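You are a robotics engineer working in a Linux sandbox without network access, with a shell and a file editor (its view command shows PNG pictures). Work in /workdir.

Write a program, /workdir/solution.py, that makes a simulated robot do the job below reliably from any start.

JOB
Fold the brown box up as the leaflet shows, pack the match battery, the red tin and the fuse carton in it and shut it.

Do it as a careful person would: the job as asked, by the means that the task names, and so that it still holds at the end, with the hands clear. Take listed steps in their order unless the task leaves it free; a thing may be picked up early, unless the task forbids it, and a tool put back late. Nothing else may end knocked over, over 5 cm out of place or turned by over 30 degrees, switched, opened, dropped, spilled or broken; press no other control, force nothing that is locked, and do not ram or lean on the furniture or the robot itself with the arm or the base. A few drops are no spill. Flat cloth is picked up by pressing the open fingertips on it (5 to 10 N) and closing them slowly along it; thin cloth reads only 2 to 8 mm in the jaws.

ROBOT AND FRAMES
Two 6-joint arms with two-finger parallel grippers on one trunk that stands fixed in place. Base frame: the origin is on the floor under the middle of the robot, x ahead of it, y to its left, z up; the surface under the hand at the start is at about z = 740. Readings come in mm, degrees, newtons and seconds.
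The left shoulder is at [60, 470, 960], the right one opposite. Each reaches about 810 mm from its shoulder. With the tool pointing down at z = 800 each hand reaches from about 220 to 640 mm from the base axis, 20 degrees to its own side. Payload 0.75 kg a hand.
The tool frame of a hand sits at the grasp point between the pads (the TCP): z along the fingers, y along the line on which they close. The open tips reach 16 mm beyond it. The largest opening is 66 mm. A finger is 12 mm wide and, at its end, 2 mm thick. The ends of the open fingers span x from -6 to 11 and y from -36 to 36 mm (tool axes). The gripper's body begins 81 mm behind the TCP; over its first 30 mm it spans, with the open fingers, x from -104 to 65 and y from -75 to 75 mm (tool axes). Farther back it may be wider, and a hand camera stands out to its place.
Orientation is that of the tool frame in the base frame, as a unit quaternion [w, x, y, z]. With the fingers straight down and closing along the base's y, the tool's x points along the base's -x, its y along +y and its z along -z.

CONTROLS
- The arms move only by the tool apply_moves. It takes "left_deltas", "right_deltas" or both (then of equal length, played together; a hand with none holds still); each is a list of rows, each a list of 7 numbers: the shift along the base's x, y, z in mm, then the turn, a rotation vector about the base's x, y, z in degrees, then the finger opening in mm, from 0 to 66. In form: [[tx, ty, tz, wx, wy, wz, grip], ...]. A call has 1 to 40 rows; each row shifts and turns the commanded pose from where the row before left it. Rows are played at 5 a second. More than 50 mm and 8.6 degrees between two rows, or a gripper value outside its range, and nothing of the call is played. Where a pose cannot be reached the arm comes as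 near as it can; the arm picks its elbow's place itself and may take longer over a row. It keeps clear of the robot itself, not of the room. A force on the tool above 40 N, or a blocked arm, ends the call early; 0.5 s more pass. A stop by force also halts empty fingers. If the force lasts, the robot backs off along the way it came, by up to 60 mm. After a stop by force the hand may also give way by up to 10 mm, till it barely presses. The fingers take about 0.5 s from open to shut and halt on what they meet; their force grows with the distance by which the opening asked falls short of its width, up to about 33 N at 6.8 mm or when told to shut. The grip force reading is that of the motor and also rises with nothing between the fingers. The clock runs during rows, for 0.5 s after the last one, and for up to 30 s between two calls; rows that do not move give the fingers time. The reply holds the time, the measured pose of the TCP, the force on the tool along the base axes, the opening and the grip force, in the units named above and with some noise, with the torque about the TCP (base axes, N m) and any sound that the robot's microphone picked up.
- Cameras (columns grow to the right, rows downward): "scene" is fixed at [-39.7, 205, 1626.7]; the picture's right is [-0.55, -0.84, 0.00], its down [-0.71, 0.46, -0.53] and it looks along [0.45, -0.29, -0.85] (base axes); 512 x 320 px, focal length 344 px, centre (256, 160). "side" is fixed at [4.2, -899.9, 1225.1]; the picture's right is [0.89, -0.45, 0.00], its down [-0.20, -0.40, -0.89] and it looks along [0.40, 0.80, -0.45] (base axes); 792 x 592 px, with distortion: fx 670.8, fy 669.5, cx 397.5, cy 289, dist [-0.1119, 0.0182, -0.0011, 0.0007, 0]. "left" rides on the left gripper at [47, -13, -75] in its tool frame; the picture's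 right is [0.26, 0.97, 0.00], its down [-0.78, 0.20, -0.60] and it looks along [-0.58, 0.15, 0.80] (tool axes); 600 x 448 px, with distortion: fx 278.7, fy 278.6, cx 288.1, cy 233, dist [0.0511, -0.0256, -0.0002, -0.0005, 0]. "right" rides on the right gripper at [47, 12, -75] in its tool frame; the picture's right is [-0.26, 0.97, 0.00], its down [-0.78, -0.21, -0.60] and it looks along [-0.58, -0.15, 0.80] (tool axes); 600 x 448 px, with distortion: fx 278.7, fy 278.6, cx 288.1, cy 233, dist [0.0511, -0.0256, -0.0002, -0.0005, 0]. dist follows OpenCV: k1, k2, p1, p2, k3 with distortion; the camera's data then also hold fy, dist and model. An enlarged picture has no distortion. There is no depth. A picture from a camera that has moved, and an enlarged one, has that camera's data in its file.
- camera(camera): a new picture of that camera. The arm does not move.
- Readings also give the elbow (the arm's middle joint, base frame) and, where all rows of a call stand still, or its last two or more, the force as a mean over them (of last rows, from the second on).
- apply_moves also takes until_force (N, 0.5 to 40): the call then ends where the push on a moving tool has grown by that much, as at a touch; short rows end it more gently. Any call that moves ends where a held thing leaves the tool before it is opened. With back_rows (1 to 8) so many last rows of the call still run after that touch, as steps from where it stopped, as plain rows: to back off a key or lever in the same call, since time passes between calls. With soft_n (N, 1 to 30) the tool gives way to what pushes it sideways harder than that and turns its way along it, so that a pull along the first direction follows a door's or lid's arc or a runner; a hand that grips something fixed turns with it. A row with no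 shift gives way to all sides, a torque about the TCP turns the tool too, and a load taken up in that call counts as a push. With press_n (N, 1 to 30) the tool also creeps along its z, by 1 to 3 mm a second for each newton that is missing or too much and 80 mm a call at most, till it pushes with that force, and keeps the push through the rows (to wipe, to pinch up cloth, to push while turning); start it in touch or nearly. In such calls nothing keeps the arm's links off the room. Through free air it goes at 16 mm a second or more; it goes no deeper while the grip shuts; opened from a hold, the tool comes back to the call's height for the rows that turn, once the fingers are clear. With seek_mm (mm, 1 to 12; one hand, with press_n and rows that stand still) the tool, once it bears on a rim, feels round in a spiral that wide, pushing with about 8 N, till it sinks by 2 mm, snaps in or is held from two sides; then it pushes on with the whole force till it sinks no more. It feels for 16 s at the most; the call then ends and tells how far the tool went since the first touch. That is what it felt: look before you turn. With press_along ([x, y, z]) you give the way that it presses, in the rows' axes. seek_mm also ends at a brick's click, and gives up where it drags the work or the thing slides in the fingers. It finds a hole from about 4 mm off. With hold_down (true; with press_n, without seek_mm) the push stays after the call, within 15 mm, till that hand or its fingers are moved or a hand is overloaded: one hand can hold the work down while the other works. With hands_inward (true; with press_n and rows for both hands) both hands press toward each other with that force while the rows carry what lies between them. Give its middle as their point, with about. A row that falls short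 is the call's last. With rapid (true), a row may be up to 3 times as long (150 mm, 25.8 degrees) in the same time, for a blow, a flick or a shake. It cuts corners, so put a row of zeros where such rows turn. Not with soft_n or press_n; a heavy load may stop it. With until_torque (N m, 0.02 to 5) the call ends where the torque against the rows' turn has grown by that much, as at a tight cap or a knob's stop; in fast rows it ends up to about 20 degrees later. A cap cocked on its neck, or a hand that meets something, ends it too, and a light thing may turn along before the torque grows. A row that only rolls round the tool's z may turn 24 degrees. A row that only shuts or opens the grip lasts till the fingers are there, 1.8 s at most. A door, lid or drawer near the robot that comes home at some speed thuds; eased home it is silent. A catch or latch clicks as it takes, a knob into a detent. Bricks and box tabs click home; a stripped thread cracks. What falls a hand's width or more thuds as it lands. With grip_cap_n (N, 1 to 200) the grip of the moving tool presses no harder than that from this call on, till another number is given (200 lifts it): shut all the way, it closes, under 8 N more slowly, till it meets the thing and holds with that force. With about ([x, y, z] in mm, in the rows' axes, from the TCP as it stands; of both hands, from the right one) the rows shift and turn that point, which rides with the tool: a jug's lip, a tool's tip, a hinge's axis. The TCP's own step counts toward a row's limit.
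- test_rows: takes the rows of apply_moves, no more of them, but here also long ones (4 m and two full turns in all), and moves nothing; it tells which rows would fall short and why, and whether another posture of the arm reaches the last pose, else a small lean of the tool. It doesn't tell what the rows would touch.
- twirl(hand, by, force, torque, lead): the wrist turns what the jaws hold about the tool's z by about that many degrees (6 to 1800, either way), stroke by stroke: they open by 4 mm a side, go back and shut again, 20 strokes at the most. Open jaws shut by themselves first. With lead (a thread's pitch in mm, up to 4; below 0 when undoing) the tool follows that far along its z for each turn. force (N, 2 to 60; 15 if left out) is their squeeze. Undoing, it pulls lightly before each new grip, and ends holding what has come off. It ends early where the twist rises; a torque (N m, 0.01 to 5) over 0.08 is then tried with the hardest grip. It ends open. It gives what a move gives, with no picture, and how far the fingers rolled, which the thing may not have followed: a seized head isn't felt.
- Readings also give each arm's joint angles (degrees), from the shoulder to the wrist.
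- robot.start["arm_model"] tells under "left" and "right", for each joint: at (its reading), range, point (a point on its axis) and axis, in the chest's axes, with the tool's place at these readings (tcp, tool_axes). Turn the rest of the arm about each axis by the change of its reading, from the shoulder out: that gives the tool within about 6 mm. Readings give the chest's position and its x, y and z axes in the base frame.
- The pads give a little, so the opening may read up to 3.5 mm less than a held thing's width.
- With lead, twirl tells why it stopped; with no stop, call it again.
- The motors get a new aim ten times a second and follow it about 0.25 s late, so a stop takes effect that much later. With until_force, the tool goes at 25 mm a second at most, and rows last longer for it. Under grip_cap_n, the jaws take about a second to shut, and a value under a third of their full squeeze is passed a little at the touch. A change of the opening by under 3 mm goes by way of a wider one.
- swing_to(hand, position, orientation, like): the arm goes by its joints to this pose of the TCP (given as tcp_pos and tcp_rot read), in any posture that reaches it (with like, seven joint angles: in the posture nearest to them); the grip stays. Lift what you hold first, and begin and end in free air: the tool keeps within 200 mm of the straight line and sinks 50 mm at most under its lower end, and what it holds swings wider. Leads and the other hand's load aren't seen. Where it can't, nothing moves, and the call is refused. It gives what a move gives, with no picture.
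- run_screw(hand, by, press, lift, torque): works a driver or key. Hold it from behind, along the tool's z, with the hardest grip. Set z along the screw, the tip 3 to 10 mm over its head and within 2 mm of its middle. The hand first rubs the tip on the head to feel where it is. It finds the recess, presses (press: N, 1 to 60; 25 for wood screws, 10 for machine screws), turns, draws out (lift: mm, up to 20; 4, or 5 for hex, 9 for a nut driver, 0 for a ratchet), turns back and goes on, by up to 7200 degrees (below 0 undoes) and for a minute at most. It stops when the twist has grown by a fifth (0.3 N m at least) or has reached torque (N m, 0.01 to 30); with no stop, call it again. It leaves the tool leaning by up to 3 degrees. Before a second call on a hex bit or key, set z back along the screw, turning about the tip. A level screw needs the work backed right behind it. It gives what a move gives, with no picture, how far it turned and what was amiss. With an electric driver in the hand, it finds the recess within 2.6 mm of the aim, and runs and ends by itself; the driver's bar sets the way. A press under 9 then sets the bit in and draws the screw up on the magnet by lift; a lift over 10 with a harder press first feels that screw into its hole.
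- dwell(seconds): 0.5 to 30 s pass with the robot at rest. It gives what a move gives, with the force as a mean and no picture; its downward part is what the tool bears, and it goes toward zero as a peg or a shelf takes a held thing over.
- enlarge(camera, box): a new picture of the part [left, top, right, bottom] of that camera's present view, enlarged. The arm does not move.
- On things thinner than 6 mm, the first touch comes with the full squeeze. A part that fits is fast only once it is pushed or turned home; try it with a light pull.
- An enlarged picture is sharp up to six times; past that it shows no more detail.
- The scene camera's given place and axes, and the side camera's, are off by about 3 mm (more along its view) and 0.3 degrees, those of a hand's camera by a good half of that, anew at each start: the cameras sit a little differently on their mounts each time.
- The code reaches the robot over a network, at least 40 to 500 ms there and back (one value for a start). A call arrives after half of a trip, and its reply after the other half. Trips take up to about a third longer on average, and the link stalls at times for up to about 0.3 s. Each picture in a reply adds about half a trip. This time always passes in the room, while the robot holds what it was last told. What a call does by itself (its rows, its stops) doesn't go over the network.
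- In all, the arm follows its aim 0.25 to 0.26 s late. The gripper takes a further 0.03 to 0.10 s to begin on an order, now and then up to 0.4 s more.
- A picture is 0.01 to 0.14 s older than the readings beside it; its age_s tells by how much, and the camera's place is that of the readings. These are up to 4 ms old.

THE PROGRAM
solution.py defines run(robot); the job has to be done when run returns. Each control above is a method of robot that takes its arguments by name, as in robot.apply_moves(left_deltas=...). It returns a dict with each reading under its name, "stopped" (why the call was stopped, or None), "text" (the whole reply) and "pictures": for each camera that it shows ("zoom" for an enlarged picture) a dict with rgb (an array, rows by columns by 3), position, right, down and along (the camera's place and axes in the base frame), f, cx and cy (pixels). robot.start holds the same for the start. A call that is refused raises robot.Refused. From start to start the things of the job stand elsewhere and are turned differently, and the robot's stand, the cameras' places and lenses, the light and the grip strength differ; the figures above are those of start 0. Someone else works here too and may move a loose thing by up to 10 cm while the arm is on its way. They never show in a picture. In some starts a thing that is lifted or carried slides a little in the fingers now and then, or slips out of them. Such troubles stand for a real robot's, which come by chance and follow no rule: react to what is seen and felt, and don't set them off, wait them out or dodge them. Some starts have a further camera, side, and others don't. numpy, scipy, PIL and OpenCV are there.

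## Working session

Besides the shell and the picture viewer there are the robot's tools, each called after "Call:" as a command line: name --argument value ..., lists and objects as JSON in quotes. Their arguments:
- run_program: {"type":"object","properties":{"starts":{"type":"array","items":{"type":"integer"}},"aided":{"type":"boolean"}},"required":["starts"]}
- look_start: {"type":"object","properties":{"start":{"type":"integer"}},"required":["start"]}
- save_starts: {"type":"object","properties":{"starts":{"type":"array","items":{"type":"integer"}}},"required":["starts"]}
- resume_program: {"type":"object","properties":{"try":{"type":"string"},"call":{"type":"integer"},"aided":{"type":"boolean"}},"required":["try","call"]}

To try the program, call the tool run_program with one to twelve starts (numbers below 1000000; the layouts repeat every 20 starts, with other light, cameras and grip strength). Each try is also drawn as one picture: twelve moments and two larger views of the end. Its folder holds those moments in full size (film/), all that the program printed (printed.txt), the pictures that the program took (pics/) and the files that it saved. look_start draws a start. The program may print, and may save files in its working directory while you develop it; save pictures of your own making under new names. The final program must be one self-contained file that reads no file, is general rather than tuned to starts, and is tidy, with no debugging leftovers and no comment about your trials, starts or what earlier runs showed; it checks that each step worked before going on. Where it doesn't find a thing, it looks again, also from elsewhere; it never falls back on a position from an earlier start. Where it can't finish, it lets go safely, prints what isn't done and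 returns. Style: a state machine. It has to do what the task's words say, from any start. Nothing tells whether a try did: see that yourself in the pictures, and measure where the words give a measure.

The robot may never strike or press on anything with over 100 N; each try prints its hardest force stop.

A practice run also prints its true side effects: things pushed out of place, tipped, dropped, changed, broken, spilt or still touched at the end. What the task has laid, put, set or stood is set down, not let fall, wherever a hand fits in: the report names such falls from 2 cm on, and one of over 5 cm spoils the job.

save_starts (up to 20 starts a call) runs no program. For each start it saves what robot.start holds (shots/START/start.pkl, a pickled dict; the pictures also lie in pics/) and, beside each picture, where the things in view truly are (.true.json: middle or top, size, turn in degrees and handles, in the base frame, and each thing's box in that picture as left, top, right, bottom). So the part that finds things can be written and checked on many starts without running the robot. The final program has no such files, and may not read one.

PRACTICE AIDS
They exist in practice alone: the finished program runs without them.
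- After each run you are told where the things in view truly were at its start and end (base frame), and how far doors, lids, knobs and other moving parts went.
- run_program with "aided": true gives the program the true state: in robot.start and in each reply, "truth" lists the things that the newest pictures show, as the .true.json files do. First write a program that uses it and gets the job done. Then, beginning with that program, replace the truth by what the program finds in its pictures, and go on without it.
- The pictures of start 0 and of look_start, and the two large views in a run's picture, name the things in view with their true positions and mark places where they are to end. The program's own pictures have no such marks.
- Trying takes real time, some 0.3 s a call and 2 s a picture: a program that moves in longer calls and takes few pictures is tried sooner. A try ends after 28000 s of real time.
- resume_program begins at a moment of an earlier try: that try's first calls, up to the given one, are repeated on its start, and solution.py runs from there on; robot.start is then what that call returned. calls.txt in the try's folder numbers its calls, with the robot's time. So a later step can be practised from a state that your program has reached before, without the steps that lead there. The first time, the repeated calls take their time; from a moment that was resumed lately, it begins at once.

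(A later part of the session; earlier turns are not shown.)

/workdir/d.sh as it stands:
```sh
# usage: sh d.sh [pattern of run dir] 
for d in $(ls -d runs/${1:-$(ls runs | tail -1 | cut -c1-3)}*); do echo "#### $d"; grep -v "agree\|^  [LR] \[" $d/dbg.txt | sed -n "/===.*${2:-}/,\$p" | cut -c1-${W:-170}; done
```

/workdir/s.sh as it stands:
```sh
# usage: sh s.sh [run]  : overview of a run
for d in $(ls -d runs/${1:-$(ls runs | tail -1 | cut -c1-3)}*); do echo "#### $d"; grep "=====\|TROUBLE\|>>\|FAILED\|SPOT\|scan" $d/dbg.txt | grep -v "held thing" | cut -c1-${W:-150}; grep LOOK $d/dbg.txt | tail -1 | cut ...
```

```bash
cd /workdir && sh s.sh 088_start38 | tail -60 && W=190 sh d.sh 088_start38 PACK | head -120
```

```text
725 SPOT 55 match battery 0.46 [237. 200. 740.] 20 TRUE [235.0, 197.0, 749.0] 20.0 0
727 SPOT 56 match battery 0.40 [237. 200. 740.] 20 TRUE [235.0, 197.0, 749.0] 20.0 0
scan match battery 0.31 [238. 198. 740.] 15
735 SPOT 57 match battery 0.47 [238. 200. 740.] 21 TRUE [235.0, 197.0, 749.0] 20.0 0
737 SPOT 58 match battery 0.43 [236. 200. 740.] 19 TRUE [235.0, 197.0, 749.0] 20.0 0
TROUBLE the match battery is not to be seen
===== 737 1178.1 PACK
743 SPOT 60 match battery 0.46 [237. 199. 740.] 21 TRUE [235.0, 197.0, 749.0] 20.0 0
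745 SPOT 61 match battery 0.45 [237. 200. 740.] 19 TRUE [235.0, 197.0, 749.0] 20.0 0
scan match battery 0.42 [234. 198. 740.] 15
753 SPOT 62 match battery 0.47 [238. 200. 740.] 21 TRUE [235.0, 197.0, 749.0] 20.0 0
755 SPOT 63 match battery 0.42 [236. 200. 740.] 19 TRUE [235.0, 197.0, 749.0] 20.0 0
scan match battery 0.34 [230. 194. 740.] 15
763 SPOT 64 match battery 0.48 [239. 200. 740.] 19 TRUE [235.0, 197.0, 749.0] 20.0 0
765 SPOT 65 match battery 0.44 [237. 200. 740.] 21 TRUE [235.0, 197.0, 749.0] 20.0 0
scan match battery 0.31 [238. 198. 740.] 15
773 SPOT 66 match battery 0.46 [237. 199. 740.] 21 TRUE [235.0, 197.0, 749.0] 20.0 0
775 SPOT 67 match battery 0.45 [237. 200. 740.] 19 TRUE [235.0, 197.0, 749.0] 20.0 0
TROUBLE the match battery is not to be seen
===== 775 1218.7 PACK
781 SPOT 69 match battery 0.46 [238. 200. 740.] 21 TRUE [235.0, 197.0, 749.0] 20.0 0
783 SPOT 70 match battery 0.44 [237. 200. 740.] 19 TRUE [235.0, 197.0, 749.0] 20.0 0
scan match battery 0.42 [234. 198. 740.] 15
791 SPOT 71 match battery 0.47 [239. 200. 740.] 21 TRUE [235.0, 197.0, 749.0] 20.0 0
793 SPOT 72 match battery 0.42 [237. 200. 740.] 19 TRUE [235.0, 197.0, 749.0] 20.0 0
scan match battery 0.33 [230. 194. 740.] 15
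801 SPOT 73 match battery 0.47 [238. 199. 740.] 21 TRUE [235.0, 197.0, 749.0] 20.0 0
803 SPOT 74 match battery 0.44 [237. 200. 740.] 21 TRUE [235.0, 197.0, 749.0] 20.0 0
scan match battery 0.31 [238. 198. 740.] 15
811 SPOT 75 match battery 0.47 [239. 200. 740.] 21 TRUE [235.0, 197.0, 749.0] 20.0 0
813 SPOT 76 match battery 0.43 [237. 200. 740.] 19 TRUE [235.0, 197.0, 749.0] 20.0 0
TROUBLE the match battery is not to be seen
===== 813 1259.6 PACK
819 SPOT 78 match battery 0.46 [238. 200. 740.] 19 TRUE [235.0, 197.0, 749.0] 20.0 0
821 SPOT 79 match battery 0.44 [236. 200. 740.] 19 TRUE [235.0, 197.0, 749.0] 20.0 0
scan match battery 0.42 [234. 198. 740.] 15
829 SPOT 80 match battery 0.47 [238. 200. 740.] 21 TRUE [235.0, 197.0, 749.0] 20.0 0
831 SPOT 81 match battery 0.43 [237. 200. 740.] 19 TRUE [235.0, 197.0, 749.0] 20.0 0
scan match battery 0.35 [230. 198. 740.] 15
839 SPOT 82 match battery 0.47 [239. 200. 740.] 19 TRUE [235.0, 197.0, 749.0] 20.0 0
841 SPOT 83 match battery 0.45 [237. 200. 740.] 19 TRUE [235.0, 197.0, 749.0] 20.0 0
scan match battery 0.31 [238. 198. 740.] 15
849 SPOT 84 match battery 0.47 [238. 199. 740.] 21 TRUE [235.0, 197.0, 749.0] 20.0 0
851 SPOT 85 match battery 0.44 [237. 200. 740.] 19 TRUE [235.0, 197.0, 749.0] 20.0 0
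TROUBLE the match battery is not to be seen
===== 851 1300.2 PACK
857 SPOT 87 match battery 0.48 [239. 200. 740.] 21 TRUE [235.0, 197.0, 749.0] 20.0 0
859 SPOT 88 match battery 0.44 [237. 200. 740.] 19 TRUE [235.0, 197.0, 749.0] 20.0 0
scan match battery 0.41 [234. 198. 740.] 15
867 SPOT 89 match battery 0.46 [237. 199. 740.] 21 TRUE [235.0, 197.0, 749.0] 20.0 0
869 SPOT 90 match battery 0.44 [237. 200. 740.] 19 TRUE [235.0, 197.0, 749.0] 20.0 0
scan match battery 0.33 [230. 194. 740.] 15
877 SPOT 91 match battery 0.47 [237. 199. 740.] 21 TRUE [235.0, 197.0, 749.0] 20.0 0
879 SPOT 92 match battery 0.44 [237. 200. 740.] 21 TRUE [235.0, 197.0, 749.0] 20.0 0
scan match battery 0.31 [238. 198. 740.] 15
887 SPOT 93 match battery 0.46 [237. 199. 740.] 21 TRUE [235.0, 197.0, 749.0] 20.0 0
889 SPOT 94 match battery 0.45 [237. 200. 740.] 19 TRUE [235.0, 197.0, 749.0] 20.0 0
TROUBLE the match battery is not to be seen
===== 889 1340.9 PACK
855 1305.1 LOOK 86 fs:90 ns:91 ffe:88 nfe:80 fbe:87 nbe:89 front:89 top:66 inner:101 fw:93 nw:93 flap:73 | 361.0 28.3 7.9   TRUE inner:99 ns:90 top:80 nfe:90 front:90 nbe:83 ffe:90 fs:89 nw:93 fbe:84 flap:71 fw:92 | 355 24 7
#### runs/088_start38
===== 571 993.2 PACK
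576 1000.9 LOOK 21 fs:90 ns:91 ffe:88 nfe:83 fbe:87 nbe:89 front:89 top:73 inner:101 fw:94 nw:95 flap:73 | 360.9 28.4 7.9   TRUE inner:99 ns:90 top:80 nfe:90 front:90 nbe:83 ffe:90 fs:89 nw:
578 SPOT 22 match battery 0.89 [271. 289. 740.] 15 TRUE [269.0, 285.0, 749.0] 15.0 0
   glance 0.81 [2. 0. 0.]
582 1009.5 L around [-53.2 271.1   3.6] F [ 1. -1.  4.] g 53.7 0.0  | 355 24 7
583 1012.8 L gripped [-53.8 271.6   1.8] F [ 1. -1.  2.] g 0.0 2.6  | 355 24 7
TROUBLE the match battery was missed
===== 585 1016.0 PACK
589 1020.4 LOOK 23 fs:90 ns:91 ffe:88 nfe:83 fbe:87 nbe:89 front:89 top:72 inner:101 fw:94 nw:95 flap:73 | 361.0 28.1 7.9   TRUE inner:99 ns:90 top:80 nfe:90 front:90 nbe:83 ffe:90 fs:89 nw:
591 SPOT 24 match battery 0.31 [348. 418. 740.] 65 TRUE [235.0, 197.0, 749.0] 20.0 0
593 SPOT 25 match battery 0.41 [237. 202. 740.] 21 TRUE [235.0, 197.0, 749.0] 20.0 0
scan match battery 0.34 [234. 198. 740.] 15
601 SPOT 26 match battery 0.47 [238. 200. 740.] 19 TRUE [235.0, 197.0, 749.0] 20.0 0
603 SPOT 27 match battery 0.41 [237. 201. 740.] 19 TRUE [235.0, 197.0, 749.0] 20.0 0
scan match battery 0.44 [234. 198. 740.] 15
611 SPOT 28 match battery 0.47 [238. 200. 740.] 21 TRUE [235.0, 197.0, 749.0] 20.0 0
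613 SPOT 29 match battery 0.44 [238. 201. 740.] 21 TRUE [235.0, 197.0, 749.0] 20.0 0
scan match battery 0.32 [582. -26. 740.] 75
621 SPOT 30 match battery 0.29 [598.   2. 740.] -33 TRUE [235.0, 197.0, 749.0] 20.0 0
623 SPOT 31 match battery 0.30 [586.  -6. 740.] -81 TRUE [235.0, 197.0, 749.0] 20.0 0
TROUBLE the match battery is not to be seen
===== 623 1056.5 PACK
627 1060.7 LOOK 32 fs:90 ns:91 ffe:88 nfe:83 fbe:87 nbe:89 front:89 top:71 inner:101 fw:94 nw:95 flap:73 | 360.9 28.2 7.9   TRUE inner:99 ns:90 top:80 nfe:90 front:90 nbe:83 ffe:90 fs:89 nw:
629 SPOT 33 match battery 0.29 [598.   1. 740.] -33 TRUE [235.0, 197.0, 749.0] 20.0 0
631 SPOT 34 match battery 0.31 [587. -11. 740.] -79 TRUE [235.0, 197.0, 749.0] 20.0 0
scan match battery 0.34 [234. 198. 740.] 15
639 SPOT 35 match battery 0.48 [239. 200. 740.] 21 TRUE [235.0, 197.0, 749.0] 20.0 0
641 SPOT 36 match battery 0.43 [237. 200. 740.] 21 TRUE [235.0, 197.0, 749.0] 20.0 0
scan match battery 0.44 [234. 198. 740.] 15
649 SPOT 37 match battery 0.46 [239. 200. 740.] 21 TRUE [235.0, 197.0, 749.0] 20.0 0
651 SPOT 38 match battery 0.42 [237. 201. 740.] 19 TRUE [235.0, 197.0, 749.0] 20.0 0
scan match battery 0.30 [582. -26. 740.] 75
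659 SPOT 39 match battery 0.28 [594.  -4. 740.] -81 TRUE [235.0, 197.0, 749.0] 20.0 0
661 SPOT 40 match battery 0.48 [670.  17. 740.] 73 TRUE [235.0, 197.0, 749.0] 20.0 0
TROUBLE the match battery is not to be seen
===== 661 1096.3 PACK
665 1100.5 LOOK 41 fs:90 ns:91 ffe:88 nfe:83 fbe:87 nbe:89 front:89 top:70 inner:101 fw:94 nw:95 flap:73 | 360.8 28.6 7.9   TRUE inner:99 ns:90 top:80 nfe:90 front:90 nbe:83 ffe:90 fs:89 nw:
667 SPOT 42 match battery 0.29 [592.   4. 740.] -35 TRUE [235.0, 197.0, 749.0] 20.0 0
669 SPOT 43 match battery 0.47 [670.  17. 740.] 73 TRUE [235.0, 197.0, 749.0] 20.0 0
scan match battery 0.34 [234. 198. 740.] 15
677 SPOT 44 match battery 0.47 [237. 200. 740.] 19 TRUE [235.0, 197.0, 749.0] 20.0 0
679 SPOT 45 match battery 0.42 [237. 201. 740.] 21 TRUE [235.0, 197.0, 749.0] 20.0 0
scan match battery 0.44 [234. 198. 740.] 15
687 SPOT 46 match battery 0.47 [238. 200. 740.] 21 TRUE [235.0, 197.0, 749.0] 20.0 0
689 SPOT 47 match battery 0.43 [237. 201. 740.] 21 TRUE [235.0, 197.0, 749.0] 20.0 0
scan match battery 0.30 [234. 198. 740.] 15
697 SPOT 48 match battery 0.48 [238. 200. 740.] 21 TRUE [235.0, 197.0, 749.0] 20.0 0
699 SPOT 49 match battery 0.42 [237. 201. 740.] 21 TRUE [235.0, 197.0, 749.0] 20.0 0
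TROUBLE the match battery is not to be seen
===== 699 1135.8 PACK
703 1142.4 LOOK 50 fs:90 ns:91 ffe:88 nfe:82 fbe:87 nbe:89 front:89 top:69 inner:101 fw:93 nw:93 flap:73 | 360.7 28.1 7.9   TRUE inner:99 ns:90 top:80 nfe:90 front:90 nbe:83 ffe:90 fs:89 nw:
705 SPOT 51 match battery 0.47 [238. 200. 740.] 21 TRUE [235.0, 197.0, 749.0] 20.0 0
707 SPOT 52 match battery 0.44 [236. 200. 740.] 19 TRUE [235.0, 197.0, 749.0] 20.0 0
scan match battery 0.42 [234. 198. 740.] 15
715 SPOT 53 match battery 0.46 [238. 200. 740.] 21 TRUE [235.0, 197.0, 749.0] 20.0 0
717 SPOT 54 match battery 0.46 [237. 200. 740.] 19 TRUE [235.0, 197.0, 749.0] 20.0 0
scan match battery 0.31 [234. 198. 740.] 30
725 SPOT 55 match battery 0.46 [237. 200. 740.] 20 TRUE [235.0, 197.0, 749.0] 20.0 0
727 SPOT 56 match battery 0.40 [237. 200. 740.] 20 TRUE [235.0, 197.0, 749.0] 20.0 0
scan match battery 0.31 [238. 198. 740.] 15
735 SPOT 57 match battery 0.47 [238. 200. 740.] 21 TRUE [235.0, 197.0, 749.0] 20.0 0
737 SPOT 58 match battery 0.43 [236. 200. 740.] 19 TRUE [235.0, 197.0, 749.0] 20.0 0
TROUBLE the match battery is not to be seen
===== 737 1178.1 PACK
741 1183.1 LOOK 59 fs:90 ns:91 ffe:88 nfe:81 fbe:87 nbe:89 front:90 top:68 inner:101 fw:94 nw:94 flap:73 | 360.6 28.4 8.0   TRUE inner:99 ns:90 top:80 nfe:90 front:90 nbe:83 ffe:90 fs:89 nw:
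743 SPOT 60 match battery 0.46 [237. 199. 740.] 21 TRUE [235.0, 197.0, 749.0] 20.0 0
745 SPOT 61 match battery 0.45 [237. 200. 740.] 19 TRUE [235.0, 197.0, 749.0] 20.0 0
scan match battery 0.42 [234. 198. 740.] 15
753 SPOT 62 match battery 0.47 [238. 200. 740.] 21 TRUE [235.0, 197.0, 749.0] 20.0 0
755 SPOT 63 match battery 0.42 [236. 200. 740.] 19 TRUE [235.0, 197.0, 749.0] 20.0 0
scan match battery 0.34 [230. 194. 740.] 15
763 SPOT 64 match battery 0.48 [239. 200. 740.] 19 TRUE [235.0, 197.0, 749.0] 20.0 0
765 SPOT 65 match battery 0.44 [237. 200. 740.] 21 TRUE [235.0, 197.0, 749.0] 20.0 0
scan match battery 0.31 [238. 198. 740.] 15
773 SPOT 66 match battery 0.46 [237. 199. 740.] 21 TRUE [235.0, 197.0, 749.0] 20.0 0
775 SPOT 67 match battery 0.45 [237. 200. 740.] 19 TRUE [235.0, 197.0, 749.0] 20.0 0
TROUBLE the match battery is not to be seen
===== 775 1218.7 PACK
779 1223.6 LOOK 68 fs:90 ns:91 ffe:88 nfe:81 fbe:87 nbe:89 front:89 top:68 inner:101 fw:93 nw:93 flap:74 | 361.2 28.4 7.9   TRUE inner:99 ns:90 top:80 nfe:90 front:90 nbe:83 ffe:90 fs:89 nw:
781 SPOT 69 match battery 0.46 [238. 200. 740.] 21 TRUE [235.0, 197.0, 749.0] 20.0 0
783 SPOT 70 match battery 0.44 [237. 200. 740.] 19 TRUE [235.0, 197.0, 749.0] 20.0 0
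scan match battery 0.42 [234. 198. 740.] 15
791 SPOT 71 match battery 0.47 [239. 200. 740.] 21 TRUE [235.0, 197.0, 749.0] 20.0 0
793 SPOT 72 match battery 0.42 [237. 200. 740.] 19 TRUE [235.0, 197.0, 749.0] 20.0 0
scan match battery 0.33 [230. 194. 740.] 15
801 SPOT 73 match battery 0.47 [238. 199. 740.] 21 TRUE [235.0, 197.0, 749.0] 20.0 0
803 SPOT 74 match battery 0.44 [237. 200. 740.] 21 TRUE [235.0, 197.0, 749.0] 20.0 0
scan match battery 0.31 [238. 198. 740.] 15
811 SPOT 75 match battery 0.47 [239. 200. 740.] 21 TRUE [235.0, 197.0, 749.0] 20.0 0
813 SPOT 76 match battery 0.43 [237. 200. 740.] 19 TRUE [235.0, 197.0, 749.0] 20.0 0
TROUBLE the match battery is not to be seen
===== 813 1259.6 PACK
817 1264.6 LOOK 77 fs:90 ns:91 ffe:88 nfe:80 fbe:87 nbe:89 front:89 top:67 inner:101 fw:94 nw:94 flap:73 | 361.0 28.2 7.9   TRUE inner:99 ns:90 top:80 nfe:90 front:90 nbe:83 ffe:90 fs:89 nw:
819 SPOT 78 match battery 0.46 [238. 200. 740.] 19 TRUE [235.0, 197.0, 749.0] 20.0 0
821 SPOT 79 match battery 0.44 [236. 200. 740.] 19 TRUE [235.0, 197.0, 749.0] 20.0 0
scan match battery 0.42 [234. 198. 740.] 15
829 SPOT 80 match battery 0.47 [238. 200. 740.] 21 TRUE [235.0, 197.0, 749.0] 20.0 0
831 SPOT 81 match battery 0.43 [237. 200. 740.] 19 TRUE [235.0, 197.0, 749.0] 20.0 0
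scan match battery 0.35 [230. 198. 740.] 15
839 SPOT 82 match battery 0.47 [239. 200. 740.] 19 TRUE [235.0, 197.0, 749.0] 20.0 0
841 SPOT 83 match battery 0.45 [237. 200. 740.] 19 TRUE [235.0, 197.0, 749.0] 20.0 0
scan match battery 0.31 [238. 198. 740.] 15
849 SPOT 84 match battery 0.47 [238. 199. 740.] 21 TRUE [235.0, 197.0, 749.0] 20.0 0
851 SPOT 85 match battery 0.44 [237. 200. 740.] 19 TRUE [235.0, 197.0, 749.0] 20.0 0
TROUBLE the match battery is not to be seen
===== 851 1300.2 PACK
855 1305.1 LOOK 86 fs:90 ns:91 ffe:88 nfe:80 fbe:87 nbe:89 front:89 top:66 inner:101 fw:93 nw:93 flap:73 | 361.0 28.3 7.9   TRUE inner:99 ns:90 top:80 nfe:90 front:90 nbe:83 ffe:90 fs:89 nw:
857 SPOT 87 match battery 0.48 [239. 200. 740.] 21 TRUE [235.0, 197.0, 749.0] 20.0 0
859 SPOT 88 match battery 0.44 [237. 200. 740.] 19 TRUE [235.0, 197.0, 749.0] 20.0 0
scan match battery 0.41 [234. 198. 740.] 15
867 SPOT 89 match battery 0.46 [237. 199. 740.] 21 TRUE [235.0, 197.0, 749.0] 20.0 0
869 SPOT 90 match battery 0.44 [237. 200. 740.] 19 TRUE [235.0, 197.0, 749.0] 20.0 0
scan match battery 0.33 [230. 194. 740.] 15
877 SPOT 91 match battery 0.47 [237. 199. 740.] 21 TRUE [235.0, 197.0, 749.0] 20.0 0
879 SPOT 92 match battery 0.44 [237. 200. 740.] 21 TRUE [235.0, 197.0, 749.0] 20.0 0
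scan match battery 0.31 [238. 198. 740.] 15
887 SPOT 93 match battery 0.46 [237. 199. 740.] 21 TRUE [235.0, 197.0, 749.0] 20.0 0
889 SPOT 94 match battery 0.45 [237. 200. 740.] 19 TRUE [235.0, 197.0, 749.0] 20.0 0
TROUBLE the match battery is not to be seen
```

```bash
cd /workdir && wc -l src/*.py && cat src/g_job.py
```

```text
   85 src/a_geom.py
  144 src/b_blank.py
  318 src/c_arm.py
  320 src/d_sight.py
  356 src/e_fold.py
  222 src/f_pack.py
  412 src/g_job.py
    7 src/t1.py
    7 src/t2.py
    7 src/t3.py
   12 src/t4.py
   11 src/t5.py
   10 src/t6.py
   10 src/t7.py
    8 src/t8.py
   62 src/z_dev.py
 1991 total

# ---------------------------------------------------------------- the job

class State(Enum):
    FIND = "find the blank"
    MAKE_ROOM = "make room for folding"
    FAR_SIDE = "raise the far side wall"
    NEAR_SIDE = "raise the near side wall"
    EARS = "turn the four ears in"
    CREASE_INNER = "crease the inner wall"
    FRONT = "roll the front wall over and lock it"
    FAR_WING = "raise the far wing"
    NEAR_WING = "raise the near wing"
    FLAP = "raise the flap"
    PACK = "pack the battery, the tin and the carton"
    SHUT = "shut the lid"
    DONE = "done"


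MOST_TRIES = {State.MAKE_ROOM: 12, State.PACK: 16}
USUAL_TRIES = 6

# Where the box must stand (x, y, yaw, and how exactly) for the hands to reach what they work on.
FAR_STATION, NEAR_STATION, EAR_STATION = (335, -200, 0, 10), (408, -230, 0, 10), (375, -230, 0, 10)
FRONT_STATION, FAR_WING_STATION, NEAR_WING_STATION = (368, 0, -5, 10), (368, 0, -5, 22), (372, 40, 8, 10)
LID_STATION = (360, 48, 8, 22)
WORK_ZONE = (560, 215)       # the box and the hands need the table short of this x and y
EASY_REACH = 550             # from the shoulder, with the fingers straight down
PARKING = [vec(x, 268, TABLE) for x in range(270, 531, 10)]
RESTING = {"left": vec(290, 340, TABLE + 190), "right": vec(290, -480, TABLE + 190)}
SIDES = ("near side", "far side")
EARS = ("near back ear", "far back ear", "far front ear", "near front ear")

# To learn a hand's errors: where on the blank it looks, from which side, how far off and how high,
# and how the picture is turned.
LEARNING_VIEWS = [(-70, 0, 40, 380, 0), (60, 70, 140, 300, 55), (-200, 70, 120, 240, 80),
                  (-70, 0, 240, 280, -80), (-200, -70, 140, 300, -50), (100, -70, 120, 230, -20),
                  (-70, 180, 60, 330, 30)]


class Job:
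    """Each state is the method of its name, and returns the state that comes next."""

    def __init__(self, robot):
        self.link = Link(robot)
        self.left, self.right = self.link.left, self.link.right
        self.sight = Sight(self.link)
        self.box = Box(vec(370, -130, TABLE), 0)
        self.tries = Counter()
        self.seen_by = []         # the hands that have seen the box since it was last touched
        self.loose = []           # the panels that were worked on since then
        self.items = [Item("match battery", (96, 34, 19), "plain", (0, -38)),
                      Item("red tin", (50, 50, 22), "red", (-42, 22)),
                      Item("fuse carton", (62, 42, 21), "yellow", (38, 22))]

    def run(self, state=State.FIND):
        reason = ""
        while state is not State.DONE and self.tries[state] < MOST_TRIES.get(state, USUAL_TRIES):
            self.tries[state] += 1
            if checkpoint(self, state): return  #D
            try:
                state = getattr(self, state.name.lower())()
            except (Trouble, self.link.robot.Refused) as trouble:
                say("TROUBLE", trouble)  #D
                reason = f" ({trouble})"
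                self.seen_by = []
                with suppress(Trouble):
                    self.let_go()
        with suppress(Trouble):
            self.let_go()
            self.rest(self.left)
            self.rest(self.right)
        if state is State.DONE:
            print("The box is folded, packed and shut.")
        else:
            left = list(State)[list(State).index(state):-1]
            print(f"Not done{reason}: " + "; ".join(step.value for step in left))

    # ------------------------------------------------------------ what the states share

    def let_go(self):
        for hand in (self.left, self.right):
            if hand.at()[2] < self.link.clear_height - 30 or hand.squeeze > 4:
                hand.let_go(min(OPEN, hand.gap + 22))
                hand.rise(self.link.clear_height)

    def rest(self, hand):
        spot = RESTING[hand.name]
        if norm(hand.at() - spot) > 60:
            hand.travel(spot, hand.easiest(spot, upright(-X)), OPEN)

    def other(self, hand):
        return self.left if hand is self.right else self.right

    def touched(self, *panels, **angles):
        """The box has been handled: it may have shifted, and these panels have moved."""
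        self.box = self.box.bent(**angles)
        self.seen_by, self.loose = [], list(dict.fromkeys([*self.loose, *panels, *angles]))

    def survey(self, hand, name, attempt):
        """Two pictures of the box, from either side of a panel's crease."""
        box, panel = self.box, PANELS[name]
        middle, pivot = box.at(0, -70), box.at(*panel.pivot)
        out = about_z(40 * attempt) @ box.way(*panel.outward)
        eyes = [(middle - 80 * out + 370 * Z, middle), (pivot + 50 * out + 340 * Z, (middle + pivot) / 2)]
        self.rest(self.other(hand))
        return [self.sight.view_from(hand, eye, target, box.way(0, 1)) for eye, target in eyes]

    def look(self, hands, name):
        """Find out how the box stands now, unless these hands have seen that."""
        if all(hand in self.seen_by for hand in hands):
            return
        for attempt in range(3):
            views = [view for hand in hands for view in self.survey(hand, name, attempt)]
            if attempt:
                _, self.box = search(self.box, views + self.sight.fixed_views(), 300, range(-90, 91, 6), 8)
            if "lid" in self.loose:
                self.box = self.sight.opened(self.box, views)
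            _, box = search(self.box, views, 130, range(-24, 25, 3), 4)
            box = self.sight.fit(box, views, self.loose)
            keep(self, views, box)  #D
            if box:
                self.box, self.seen_by, self.loose = box, list(hands), []
                self.link.clear_height = np.concatenate(box.corners())[:, 2].max(initial=TABLE + 55) + 30
                return
        raise Trouble("the box is not to be seen")

    def confirmer(self, hand, thing):
        return lambda: self.sight.confirm(hand, thing)

    def slide(self, there):
        """Move the box by a side wall that stands, or else by pressing on it."""
        hand, box = self.right, self.box
        if box.raised > 25:
            self.rest(self.right)
            self.touched()
            lid = Lid(self.link, box)
            lid.hold_box()
            self.box = there
            lid.haul(there)
            return
        self.rest(self.left)
        for name in self.walls:
            for along in (0, 40, -40):
                crease = Crease(hand, box, name, along)
                goal = crease.hauled(box, there, 18, 15 if name == "far side" else 0)
                if all(point[0] > 250 and hand.reaches(point + up * Z, turn, 6) for up in (0, 60)
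                       for point, turn in ((crease.line, crease.straight), (goal.point, goal.turn))):
                    held = crease.pinch(box.angle[name], 18, self.confirmer(hand, box))
                    self.touched()
                    if held:
                        self.box = there
                        hand.move(goal, step=16, swing=3)
                        note('hauled', hand)  #D
                        hand.settle(goal.point, goal.turn, within=4)
                        note('hauled', hand)  #D
                    crease.leave()
                    return
        for v in (-30, 30, -110, -200):
            spot, shift = box.at(0, v, CARD), there.centre - box.centre
            turn = hand.easiest(spot, upright(box.way(1, 0)))
            if hand.reaches(spot, turn, 6) and hand.reaches(spot + shift, turn, 6):
                press_on(hand, spot, turn, 30, 16, self.confirmer(hand, box))
                self.box = box.moved(there.centre, box.yaw)
                self.touched()
                drag(hand, shift, 16)
                return
        raise Trouble("the box lies out of reach")

    @property
    def walls(self):
        """The side walls that stand."""
        return [name for name in SIDES if self.box.angle[name] > 55]

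    def bring(self, station, name, hands):
        """Have the box stand at a station, seen by these hands. The flat blank keeps its turn."""
        self.look(self.seen_by or hands, name)
        x, y, yaw, within = station
        for slack in within * vec(1, 1.5, 2):
            there = (self.box.moved((x, y), yaw) if self.walls
                     else self.box.moved((x, np.clip(self.box.centre[1], y - 100, y)), self.box.yaw))
            if norm(self.box.centre - there.centre) < slack and abs(self.box.yaw - there.yaw) < slack / 2:
                self.look(hands, name)
                return
            self.look([self.right], name)
            self.slide(there)
            self.look(hands, name)
        raise Trouble("the box does not slide")

    def stand(self, name, station, enough, hold=None, squash=None, along=0):
        """Fold a panel up until it keeps at least the angle `enough`. Tells whether it does."""
        self.look(self.seen_by or [self.right], name)
        if self.box.angle[name] < enough:
            self.bring(station, name, [self.right])
            rest, crease = self.box.angle[name], Crease(self.right, self.box, name, along)
            crease.land(rest, self.confirmer(self.right, self.box))
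            self.touched(name)
            if (rest >= LYING or crease.break_in()) and crease.stand_up(rest < LYING):
                self.touched(**{name: enough + 6})
                if hold:
                    crease.overbend(47, hold)
                if squash:
                    crease.squash(squash)
            crease.leave()
            self.look([self.right], name)
        return self.box.angle[name] >= enough

    def scan_items(self, items, attempt):
        """Look for items over the whole table."""
        self.rest(self.right)
        across = about_z(25 * attempt) @ Y
        views = [self.sight.view_from(self.left, vec(x, y, TABLE + 370), vec(x + 50, y - 30, TABLE), across)
                 for x, y in ((270, 200 - 100 * attempt), (460, 200 - 100 * attempt))]
        views += self.sight.fixed_views()
        for item in items:
            item.centre, item.yaw = vec(430, 130, TABLE), 0
            score, found = search(item, views, 330, [0] if item.round else range(0, 180, 15), 4)
            item.centre, item.yaw = found.centre, found.yaw
            say("scan", item.name, "%.2f" % score, item.centre, item.yaw)  #D

    def spot(self, item, view, radius):
        """Tells whether a view shows an item within a radius of where it was, and notes its place."""
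        _, found = search(item, [view], radius, [0] if item.round else range(0, 180, 10), 3)
        found.centre[2] = TABLE + CARD * self.inside(found, 0)
        score, found = search(found, [view], 12, [0] if item.round else range(-8, 9, 2), 1)
        item_note(self, found, score, view)  #D
        if score > .55:
            item.centre, item.yaw = found.centre, wrap(found.yaw, 180)
        return score > .55

    def locate(self, item):
        """Look at an item from close by; glare or a finger may hide it, or it may have been moved."""
        for attempt in range(4):
            if attempt or item.centre is None:
                self.scan_items([item], max(0, attempt - 1))
            self.rest(self.right)
            for offset in (vec(-30, 0, 260), vec(-110, 90, 250)):
                view = self.sight.view_from(self.left, item.centre + offset, item.centre, Y)
                if self.spot(item, view, 130):
                    return
        raise Trouble(f"the {item.name} is not to be seen")

    def inside(self, item, margin):
        """Whether an item lies on the box's floor, by a margin clear of its walls."""
        return bool(np.all(abs(self.box.local(item.footprint)[:, :2]) < vec(101.5, 83) - margin))

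    def others(self, item):
        return [other for other in self.items if other is not item and other.centre is not None]

    def move_item(self, item, turn, spot, yaw, lift):
        if not pick_up(self.left, item, turn, self.confirmer(self.left, item)):
            raise Trouble(f"the {item.name} was missed")
        if carry(self.left, item, turn, spot, yaw, lift):
            item.centre, item.yaw = spot, yaw
        else:
            item.centre = vec(*self.left.at()[:2], TABLE)
            self.locate(item)

    def park(self, item):
        """Put an item aside, well within reach; one that lies too far to be gripped is drawn nearer."""
        hand, others = self.left, self.others(item)
        turn = grasp(hand, item, others, (0, 8, 16))
        if turn is not None:
            spot = max(PARKING, key=lambda spot: min(clearance(spot, others), 220) - norm(spot - item.centre) / 20)
            self.move_item(item, turn, spot, 0, 34)
            return
        top, home = item.centre + item.size[2] * Z, unit((hand.shoulder - item.centre) * [1, 1, 0])
        turn = hand.leaned_to_reach([top, top + 30 * Z], upright(home))
        shift = home * max(30, norm((hand.shoulder - item.centre)[:2]) - EASY_REACH)
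        press_on(hand, top + 4 * Z, turn, 16, 12, self.confirmer(hand, item))
        item.centre = item.centre + shift
        self.touched()
        drag(hand, shift, 12)

    # ------------------------------------------------------------ the states

    def find(self):
        """Find the blank, and learn each hand's errors from several pictures of it."""
        self.sight.forget()
        views = self.sight.fixed_views() + [self.sight.picture(hand) for hand in (self.left, self.right)]
        _, box = search(Box(vec(370, -130, TABLE), 0), views, 320, range(-180, 180, 4), 7)
        views = []
        for hand in (self.left, self.right):
            self.rest(self.other(hand))
            for v, side, distance, height, spin in LEARNING_VIEWS:
                target = box.at(0, v)
                back = about_z(side) @ unit((hand.shoulder - target) * [1, 1, 0])
                views.append(self.sight.view_from(hand, target + distance * back + height * Z, target,
                                                  about_z(spin) @ box.way(0, 1), .01))
        found = self.sight.fit(box, views, reaches=(50, 40, 30, 20, 12, 8, 5, 5))
        keep(self, views, found, box)  #D
        if not found:
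            raise Trouble("the blank is not to be seen")
        self.box, self.seen_by = found, [self.left, self.right]
        return State.MAKE_ROOM

    def make_room(self):
        if any(item.centre is None for item in self.items):
            self.bring(FAR_STATION, "far side", [self.right])
            self.scan_items(self.items, 0)
        for item in sorted(self.items, key=lambda item: norm(item.centre - self.left.shoulder)):
            if (np.any(np.all(item.footprint[:, :2] < WORK_ZONE, 1))
                    or norm((item.centre - self.left.shoulder)[:2]) > EASY_REACH + 20):
                self.locate(item)
                self.park(item)
                return State.MAKE_ROOM
        return State.FAR_SIDE

    def far_side(self):
        done = self.stand("far side", FAR_STATION, 74, hold=.5, squash=158)
        return State.NEAR_SIDE if done else State.FAR_SIDE

    def near_side(self):
        done = self.stand("near side", NEAR_STATION, 74, hold=.5, squash=158)
        return State.EARS if done else State.NEAR_SIDE

    def ears(self):
        self.bring(EAR_STATION, "front", [self.right, self.left])
        ears = [name for name in EARS if self.box.angle[name] < 70]
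        if not ears:
            return State.CREASE_INNER
        self.sight.confirm(self.left, self.box)
        pin(self.left, self.box.at(0, 184, CARD), self.box.way(0, -1), 42, OPEN)
        self.touched()
        for name in ears:
            self.box.angle[name] = twist_ear(self.right, self.box, name)
        self.left.let_go()
        done = all(self.box.angle[name] >= 70 for name in EARS)
        return State.CREASE_INNER if done else State.EARS

    def crease_inner(self):
        done = self.stand("inner", EAR_STATION, 33)
        return State.FRONT if done else State.CREASE_INNER

    def front(self):
        self.bring(FRONT_STATION, "front", [self.left, self.right])
        roll = Roll(self.link, self.box)
        self.sight.confirm(self.right, self.box)
        pin(self.right, self.box.at(0, -35, CARD), self.box.way(0, 1), 30, 18)
        self.touched(front=50, top=30, inner=75)
        roll.push_up()
        rolled = roll.roll_over()
        self.right.let_go()
        self.right.rise(TABLE + 90)
        if rolled and roll.lock():
            self.box = self.box.bent(front=90, top=80, inner=100, **dict.fromkeys(SIDES, 90))
            self.loose = ["front"]
        self.left.let_go(20, 2)
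        self.left.let_go(40, 0)
        self.left.rise(TABLE + 110)
        self.look([self.right], "front")
        return State.FAR_WING if self.box.angle["front"] > 78 else State.FRONT

    def far_wing(self):
        done = self.stand("far wing", FAR_WING_STATION, 90 - 2 * self.tries[State.FAR_WING], hold=.5, squash=175)
        return State.NEAR_WING if done else State.FAR_WING

    def near_wing(self):
        done = self.stand("near wing", NEAR_WING_STATION, 90 - 2 * self.tries[State.NEAR_WING], hold=.5, squash=175)
        return State.FLAP if done else State.NEAR_WING

    def flap(self):
        done = self.stand("flap", LID_STATION, 58, hold=.5)
        return State.PACK if done else State.FLAP

    def pack(self):
        self.bring(LID_STATION, "base", [self.left])
        for item in self.items:
            if not self.inside(item, 6):
                self.locate(item)
                turn = grasp(self.left, item, self.others(item), (0, 8))
                if turn is None:
                    self.park(item)
                elif not self.inside(item, 6):
                    self.move_item(item, turn, self.box.at(*item.berth, CARD), self.box.yaw, 64)
                return State.PACK
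        self.touched()
        self.look([self.right, self.left], "base")
        view = self.sight.view_from(self.left, self.box.at(-20, 20, 300), self.box.centre, self.box.way(0, 1))
        for item in self.items:
            if not self.spot(item, view, 90):
                self.locate(item)
        return State.SHUT if all(self.inside(item, 6) for item in self.items) else State.PACK

    def shut(self):
        self.look([self.right, self.left], "base")
        if self.box.raised < 150:
            self.bring(LID_STATION, "base", [self.right, self.left])
        lid, raised = Lid(self.link, self.box), self.box.raised
        self.sight.confirm(self.left, self.box)
        self.touched("back", "lid")
        if raised < 150:
            lid.hold_box()
            if raised < 25:
                lid.lift()
            if raised < 55:
                lid.raise_from_behind()
            else:
                self.right.travel(self.box.at(0, -290, 140), lid.rolled(self.right, 62), 0)
            lid.push_back_wall()
            lid.fold_over()
            lid.release_box()
            lid.tuck()
            lid.withdraw()
        else:
            lid.press_home()
        self.look([self.left], "near side")
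        return State.DONE if self.box.raised > 173 else State.SHUT


def run(robot):
    Job(robot).run()
```

```bash
cd /workdir && cat src/f_pack.py
```

```text
# ---------------------------------------------------------------- packing

GRASP_HEIGHT = 4.0    # of the fingertips over an item's underside


def clearance(point, items):
    """How far a point lies from the nearest of some items, seen from above."""
    return min([-cv2.pointPolygonTest(np.float32(item.footprint[:, :2]), tuple(point[:2].tolist()), True)
                for item in items if item.centre is not None] + [np.inf])


def grasp(hand, item, others, pitches):
    """The most upright way, and of those the roomiest, to hold an item across its width."""
    away = atan2(*(item.centre - hand.shoulder)[1::-1])
    yaws = away + vec(0, 30, -30, 60, -60, 90) if item.round else [away + wrap(item.yaw - away, 180)]
    point = item.centre + GRASP_HEIGHT * Z

    def room(turn):
        return min(20, *[clearance(point + side * turn[:, 1], others) for side in (-36, 36)])

    for pitch in pitches:
        turns = [hand.easiest(point, leaning(upright(level(yaw)), level(yaw), pitch)) for yaw in yaws]
        turns = [turn for turn in turns if all(hand.reaches(point + up * Z, turn) for up in (0, 70))]
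        if turns:
            return max(turns, key=room)
    return None


def holds(hand):
    return 12 < hand.gap < 64 and hand.squeeze > 4


def pick_up(hand, item, turn, confirm):
    """Tells whether the item is in the hand."""
    point = item.centre + GRASP_HEIGHT * Z
    hand.travel(point + 60 * Z, turn, OPEN)
    confirm()
    hand.settle(point + 28 * Z, turn, within=2.5)
    hand.move(Goal(grip=item.size[1] + 20), Goal(point), step=12)
    note("around", hand)  #D
    hand.move(Goal(grip=0, rows=4), grip_cap_n=22)
    note("gripped", hand)  #D
    return holds(hand)


def carry(hand, item, turn, spot, yaw, lift):
    """Lift the held item, take it over a spot, turned as told or end for end, and set it down.

    Tells whether it stayed in the hand.
    """
    point = spot + GRASP_HEIGHT * Z
    spins = range(-90, 91, 15) if item.round else [yaw - item.yaw + half for half in (0, 180)]
    choices = [(abs(wrap(spin)), about_z(spin) @ turn) for spin in spins]
    choices = [choice for choice in choices if all(hand.reaches(point + up * Z, choice[1], 1) for up in (0, lift))]
    if not choices:
        raise Trouble(f"the {item.name} cannot be set down there")
    turn = min(choices, key=lambda choice: choice[0])[1]
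    hand.move(Goal(hand.at() + 30 * Z), step=20)
    if holds(hand):
        hand.move(Goal(vec(*hand.at()[:2], point[2] + lift)), Goal(point + lift * Z, turn), step=25)
    if holds(hand):
        hand.settle(point + 26 * Z, turn, within=3)
        hand.move(Goal(point + 4 * Z), Goal(point - Z), Goal(force=-5 * Z, rows=2), step=8)
    note("set", hand)  #D
    stayed = holds(hand)
    hand.push(Goal(force=-2 * Z, grip=min(OPEN, item.size[1] + 14), rows=3), grip_cap_n=FULL_GRIP)
    hand.rise(spot[2] + 80)
    return stayed


# ---------------------------------------------------------------- the lid

class Lid:
    """The right hand raises the lid from behind and braces it, the left one tucks the flap in."""

    def __init__(self, link, box):
        self.link, self.left, self.right, self.box = link, link.left, link.right, box
        self.ahead = box.way(0, 1)

    def bent(self, back, lid, flap=None):
        return self.box.bent(back=back, lid=lid, flap=flap or self.box.angle["flap"])

    def on_lid(self, back, lid, distance):
        return self.bent(back, lid).on("lid", 0, PANELS["lid"].pivot[1] - distance, 0)

    def rolled(self, hand, roll):
        """Closing along the box's length, with the fingers pointing ahead by `roll`."""
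        straight = hand.easiest(self.box.at(0, -60, 60), upright(self.box.way(1, 0)))
        return leaning(straight, self.ahead, roll)

    def finger(self, hand, gap, ahead):
        """The tip of the finger that is ahead (1) or behind (-1)."""
        return TIP + ahead * np.sign(self.rolled(hand, 0)[:, 1] @ self.ahead) * gap / 2 * Y

    def astride(self, hand, behind, ahead, **more):
        span = ahead - behind
        return Goal((ahead + behind) / 2, self.rolled(hand, atan2(span[2], span @ self.ahead)),
                    norm(span), **more)

    def hold_box(self):
        hand, spot = self.left, self.box.at(101.5, 46, 43)
        turn = leaning(hand.easiest(spot, upright(self.ahead)), -self.ahead, 50)
        hand.travel(spot + self.box.way(0, 70, 60), turn, 26)
        hand.settle(spot + 30 * Z, turn, within=2.5)
        hand.move(Goal(spot), Goal(grip=0, rows=3), step=12)
        note("held", hand)  #D
        if not hand.pinches:
            raise Trouble("the side wall was missed")

    def haul(self, there):
        hand = self.left
        hand.settle(there.at(*self.box.local(hand.at())), about_z(there.yaw - self.box.yaw) @ hand.pose[1],
                    within=4)
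        self.box = there
        self.release_box()

    def release_box(self):
        hand = self.left
        hand.bear(Goal(hand.at(), grip=20, rows=3))
        hand.move(Goal(hand.at() + self.box.way(0, 10, 14)), Goal(hand.at() + self.box.way(0, 80, 50)))

    def lift(self):
        """Raise the lid by its flap, far enough for it to stay off the table."""
        hand = self.right
        if not Crease(hand, self.box, "flap").pinch(self.box.angle["flap"], 18):
            raise Trouble("the flap was missed")

        def held(back, lid, flap):
            return Goal(self.bent(back, lid, flap).on("flap", 0, -301 - 19),
                        self.rolled(hand, 90 - back - lid - flap))

        arc = [held(8, 0, 82), held(20, 0, 72), held(33, 2, 64), held(45, 5, 60), held(56, 10, 58)]
        hand.move(*arc, step=20)
        note("lifted", hand)  #D
        hand.move(arc[3], arc[2], held(24, 0, 68), Goal(grip=36, rows=3), step=20)
        hand.move(Goal(hand.at() + 55 * Z - 15 * self.ahead))
        self.link.clear_height = TABLE + 150
        note("let go", hand)  #D

    def polar(self, angle, radius):
        """The fingertips at an angle about the back wall's crease."""
        return Goal(self.box.at(0, -86.5 - radius * cos(angle), radius * sin(angle)))

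    def raise_from_behind(self):
        """Get under the lid and push it up and over, so that it stays steep."""
        hand, turn = self.right, self.rolled(self.right, 62)
        start = self.box.at(0, -330, 34)
        hand.travel(self.box.at(0, -345, 64), turn, 0)
        hand.settle(start, turn, within=3)
        note("behind", hand)  #D
        hand.move(*[self.polar(*spot) for spot in ((10, 192), (25, 188), (40, 184), (55, 180), (70, 172))],
                  step=18)
        note("raised", hand)  #D
        hand.move(*[Goal(self.on_lid(back, lid, 115)) for back, lid in ((78, 22), (86, 40), (89, 57))], step=18)
        note("over", hand)  #D
        hand.move(Goal(self.box.at(0, -110, 150)), Goal(self.box.at(0, -290, 140)))
        note("away", hand)  #D

    def push_back_wall(self):
        """Come in low behind the raised lid and push the back wall upright."""
        hand, turn = self.right, self.rolled(self.right, 62)
        hand.move(Goal(self.box.at(0, -280, 34), turn, 0))
        hand.settle(self.box.at(0, -200, 31), turn, within=3)
        note("low", hand)  #D
        hand.move(*[self.polar(angle, 60) for angle in (*range(32, 89, 8), 93)], step=12)
        note("back up", hand)  #D

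    def braced(self, lid, distance, height, **more):
        return self.astride(self.right, self.bent(90, lid).on("back", 0, -86.5 - height, 0),
                            self.on_lid(90, lid, distance), **more)

    def fold_over(self):
        hand = self.right
        tip, flatter = hand.at(), self.rolled(hand, 44)
        hand.move(Goal(tip, flatter), Goal(tip, flatter, 32, tool=self.finger(hand, 32, 1), rows=3))
        note("open", hand)  #D
        for state in ((45, 22, 34), (54, 35, 33), (61, 44, 32), (67, 46, 32)):
            hand.move(self.braced(*state, rows=4), persist=True)
            note("fold", hand)  #D

    def tucking(self, lid, flap, farther=0):
        """`farther` makes up for the box giving way."""
        return self.astride(self.left, self.on_lid(90, lid, 143 - farther),
                            self.bent(90, lid, flap).on("flap", 0, -301 - 23, farther), rows=3)

    def pressing(self, lid, gap, **more):
        return Goal(self.on_lid(90, lid, 143), self.rolled(self.left, 0), gap,
                    tool=self.finger(self.left, gap, -1), **more)

    def tuck(self):
        """Bend the flap in and press the lid down; the box backs up against the bracing finger."""
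        hand, rest = self.left, self.box.angle["flap"]
        brace = self.box.local(self.right.at(self.finger(self.right, self.right.gap, -1)))[1]
        say("   brace", brace)  #D
        self.box = self.box.moved(self.box.at(0, brace + 88), self.box.yaw)
        self.link.clear_height = TABLE + 205
        first = self.pressing(46, OPEN)
        hand.travel(first.point + 15 * Z, first.turn, OPEN, first.tool)
        hand.settle(first.point, first.turn, first.tool, within=2.5)
        for goal in (self.pressing(56, OPEN, rows=3), self.pressing(66, OPEN, rows=3), self.tucking(66, rest - 12),
                     self.tucking(65, 82), self.tucking(65, 103), self.tucking(66, 103, 7), self.tucking(78, 103, 7), self.tucking(80, 100),
                     self.pressing(80, 36, rows=5), self.pressing(90, 36, rows=4)):
            hand.move(goal, persist=True)
            note("tuck", hand, self.finger(hand, hand.gap, 1))  #D
        hand.push(Goal(force=-15 * Z, rows=3))
        note("home", hand)  #D

    def press_home(self):
        """Press down a lid whose flap is in the box."""
        spot = self.box.on("lid", 0, PANELS["lid"].pivot[1] - 143, 0)
        press_on(self.left, spot, self.rolled(self.left, 0), 10, 0)
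        self.left.push(Goal(self.on_lid(90, 90, 143), rows=4), Goal(force=-20 * Z, rows=3))
        self.left.let_go(rise=5)
        self.left.rise(TABLE + 110)

    def withdraw(self):
        self.left.let_go(rise=5)
        self.left.rise(TABLE + 170)
        self.right.bear(Goal(self.right.at() + self.box.way(0, -8, 5), rows=2))
        self.right.move(Goal(self.right.at() + self.box.way(0, -90, 30)), Goal(self.box.at(0, -260, 170)))
        note("withdrawn", self.right)  #D
```

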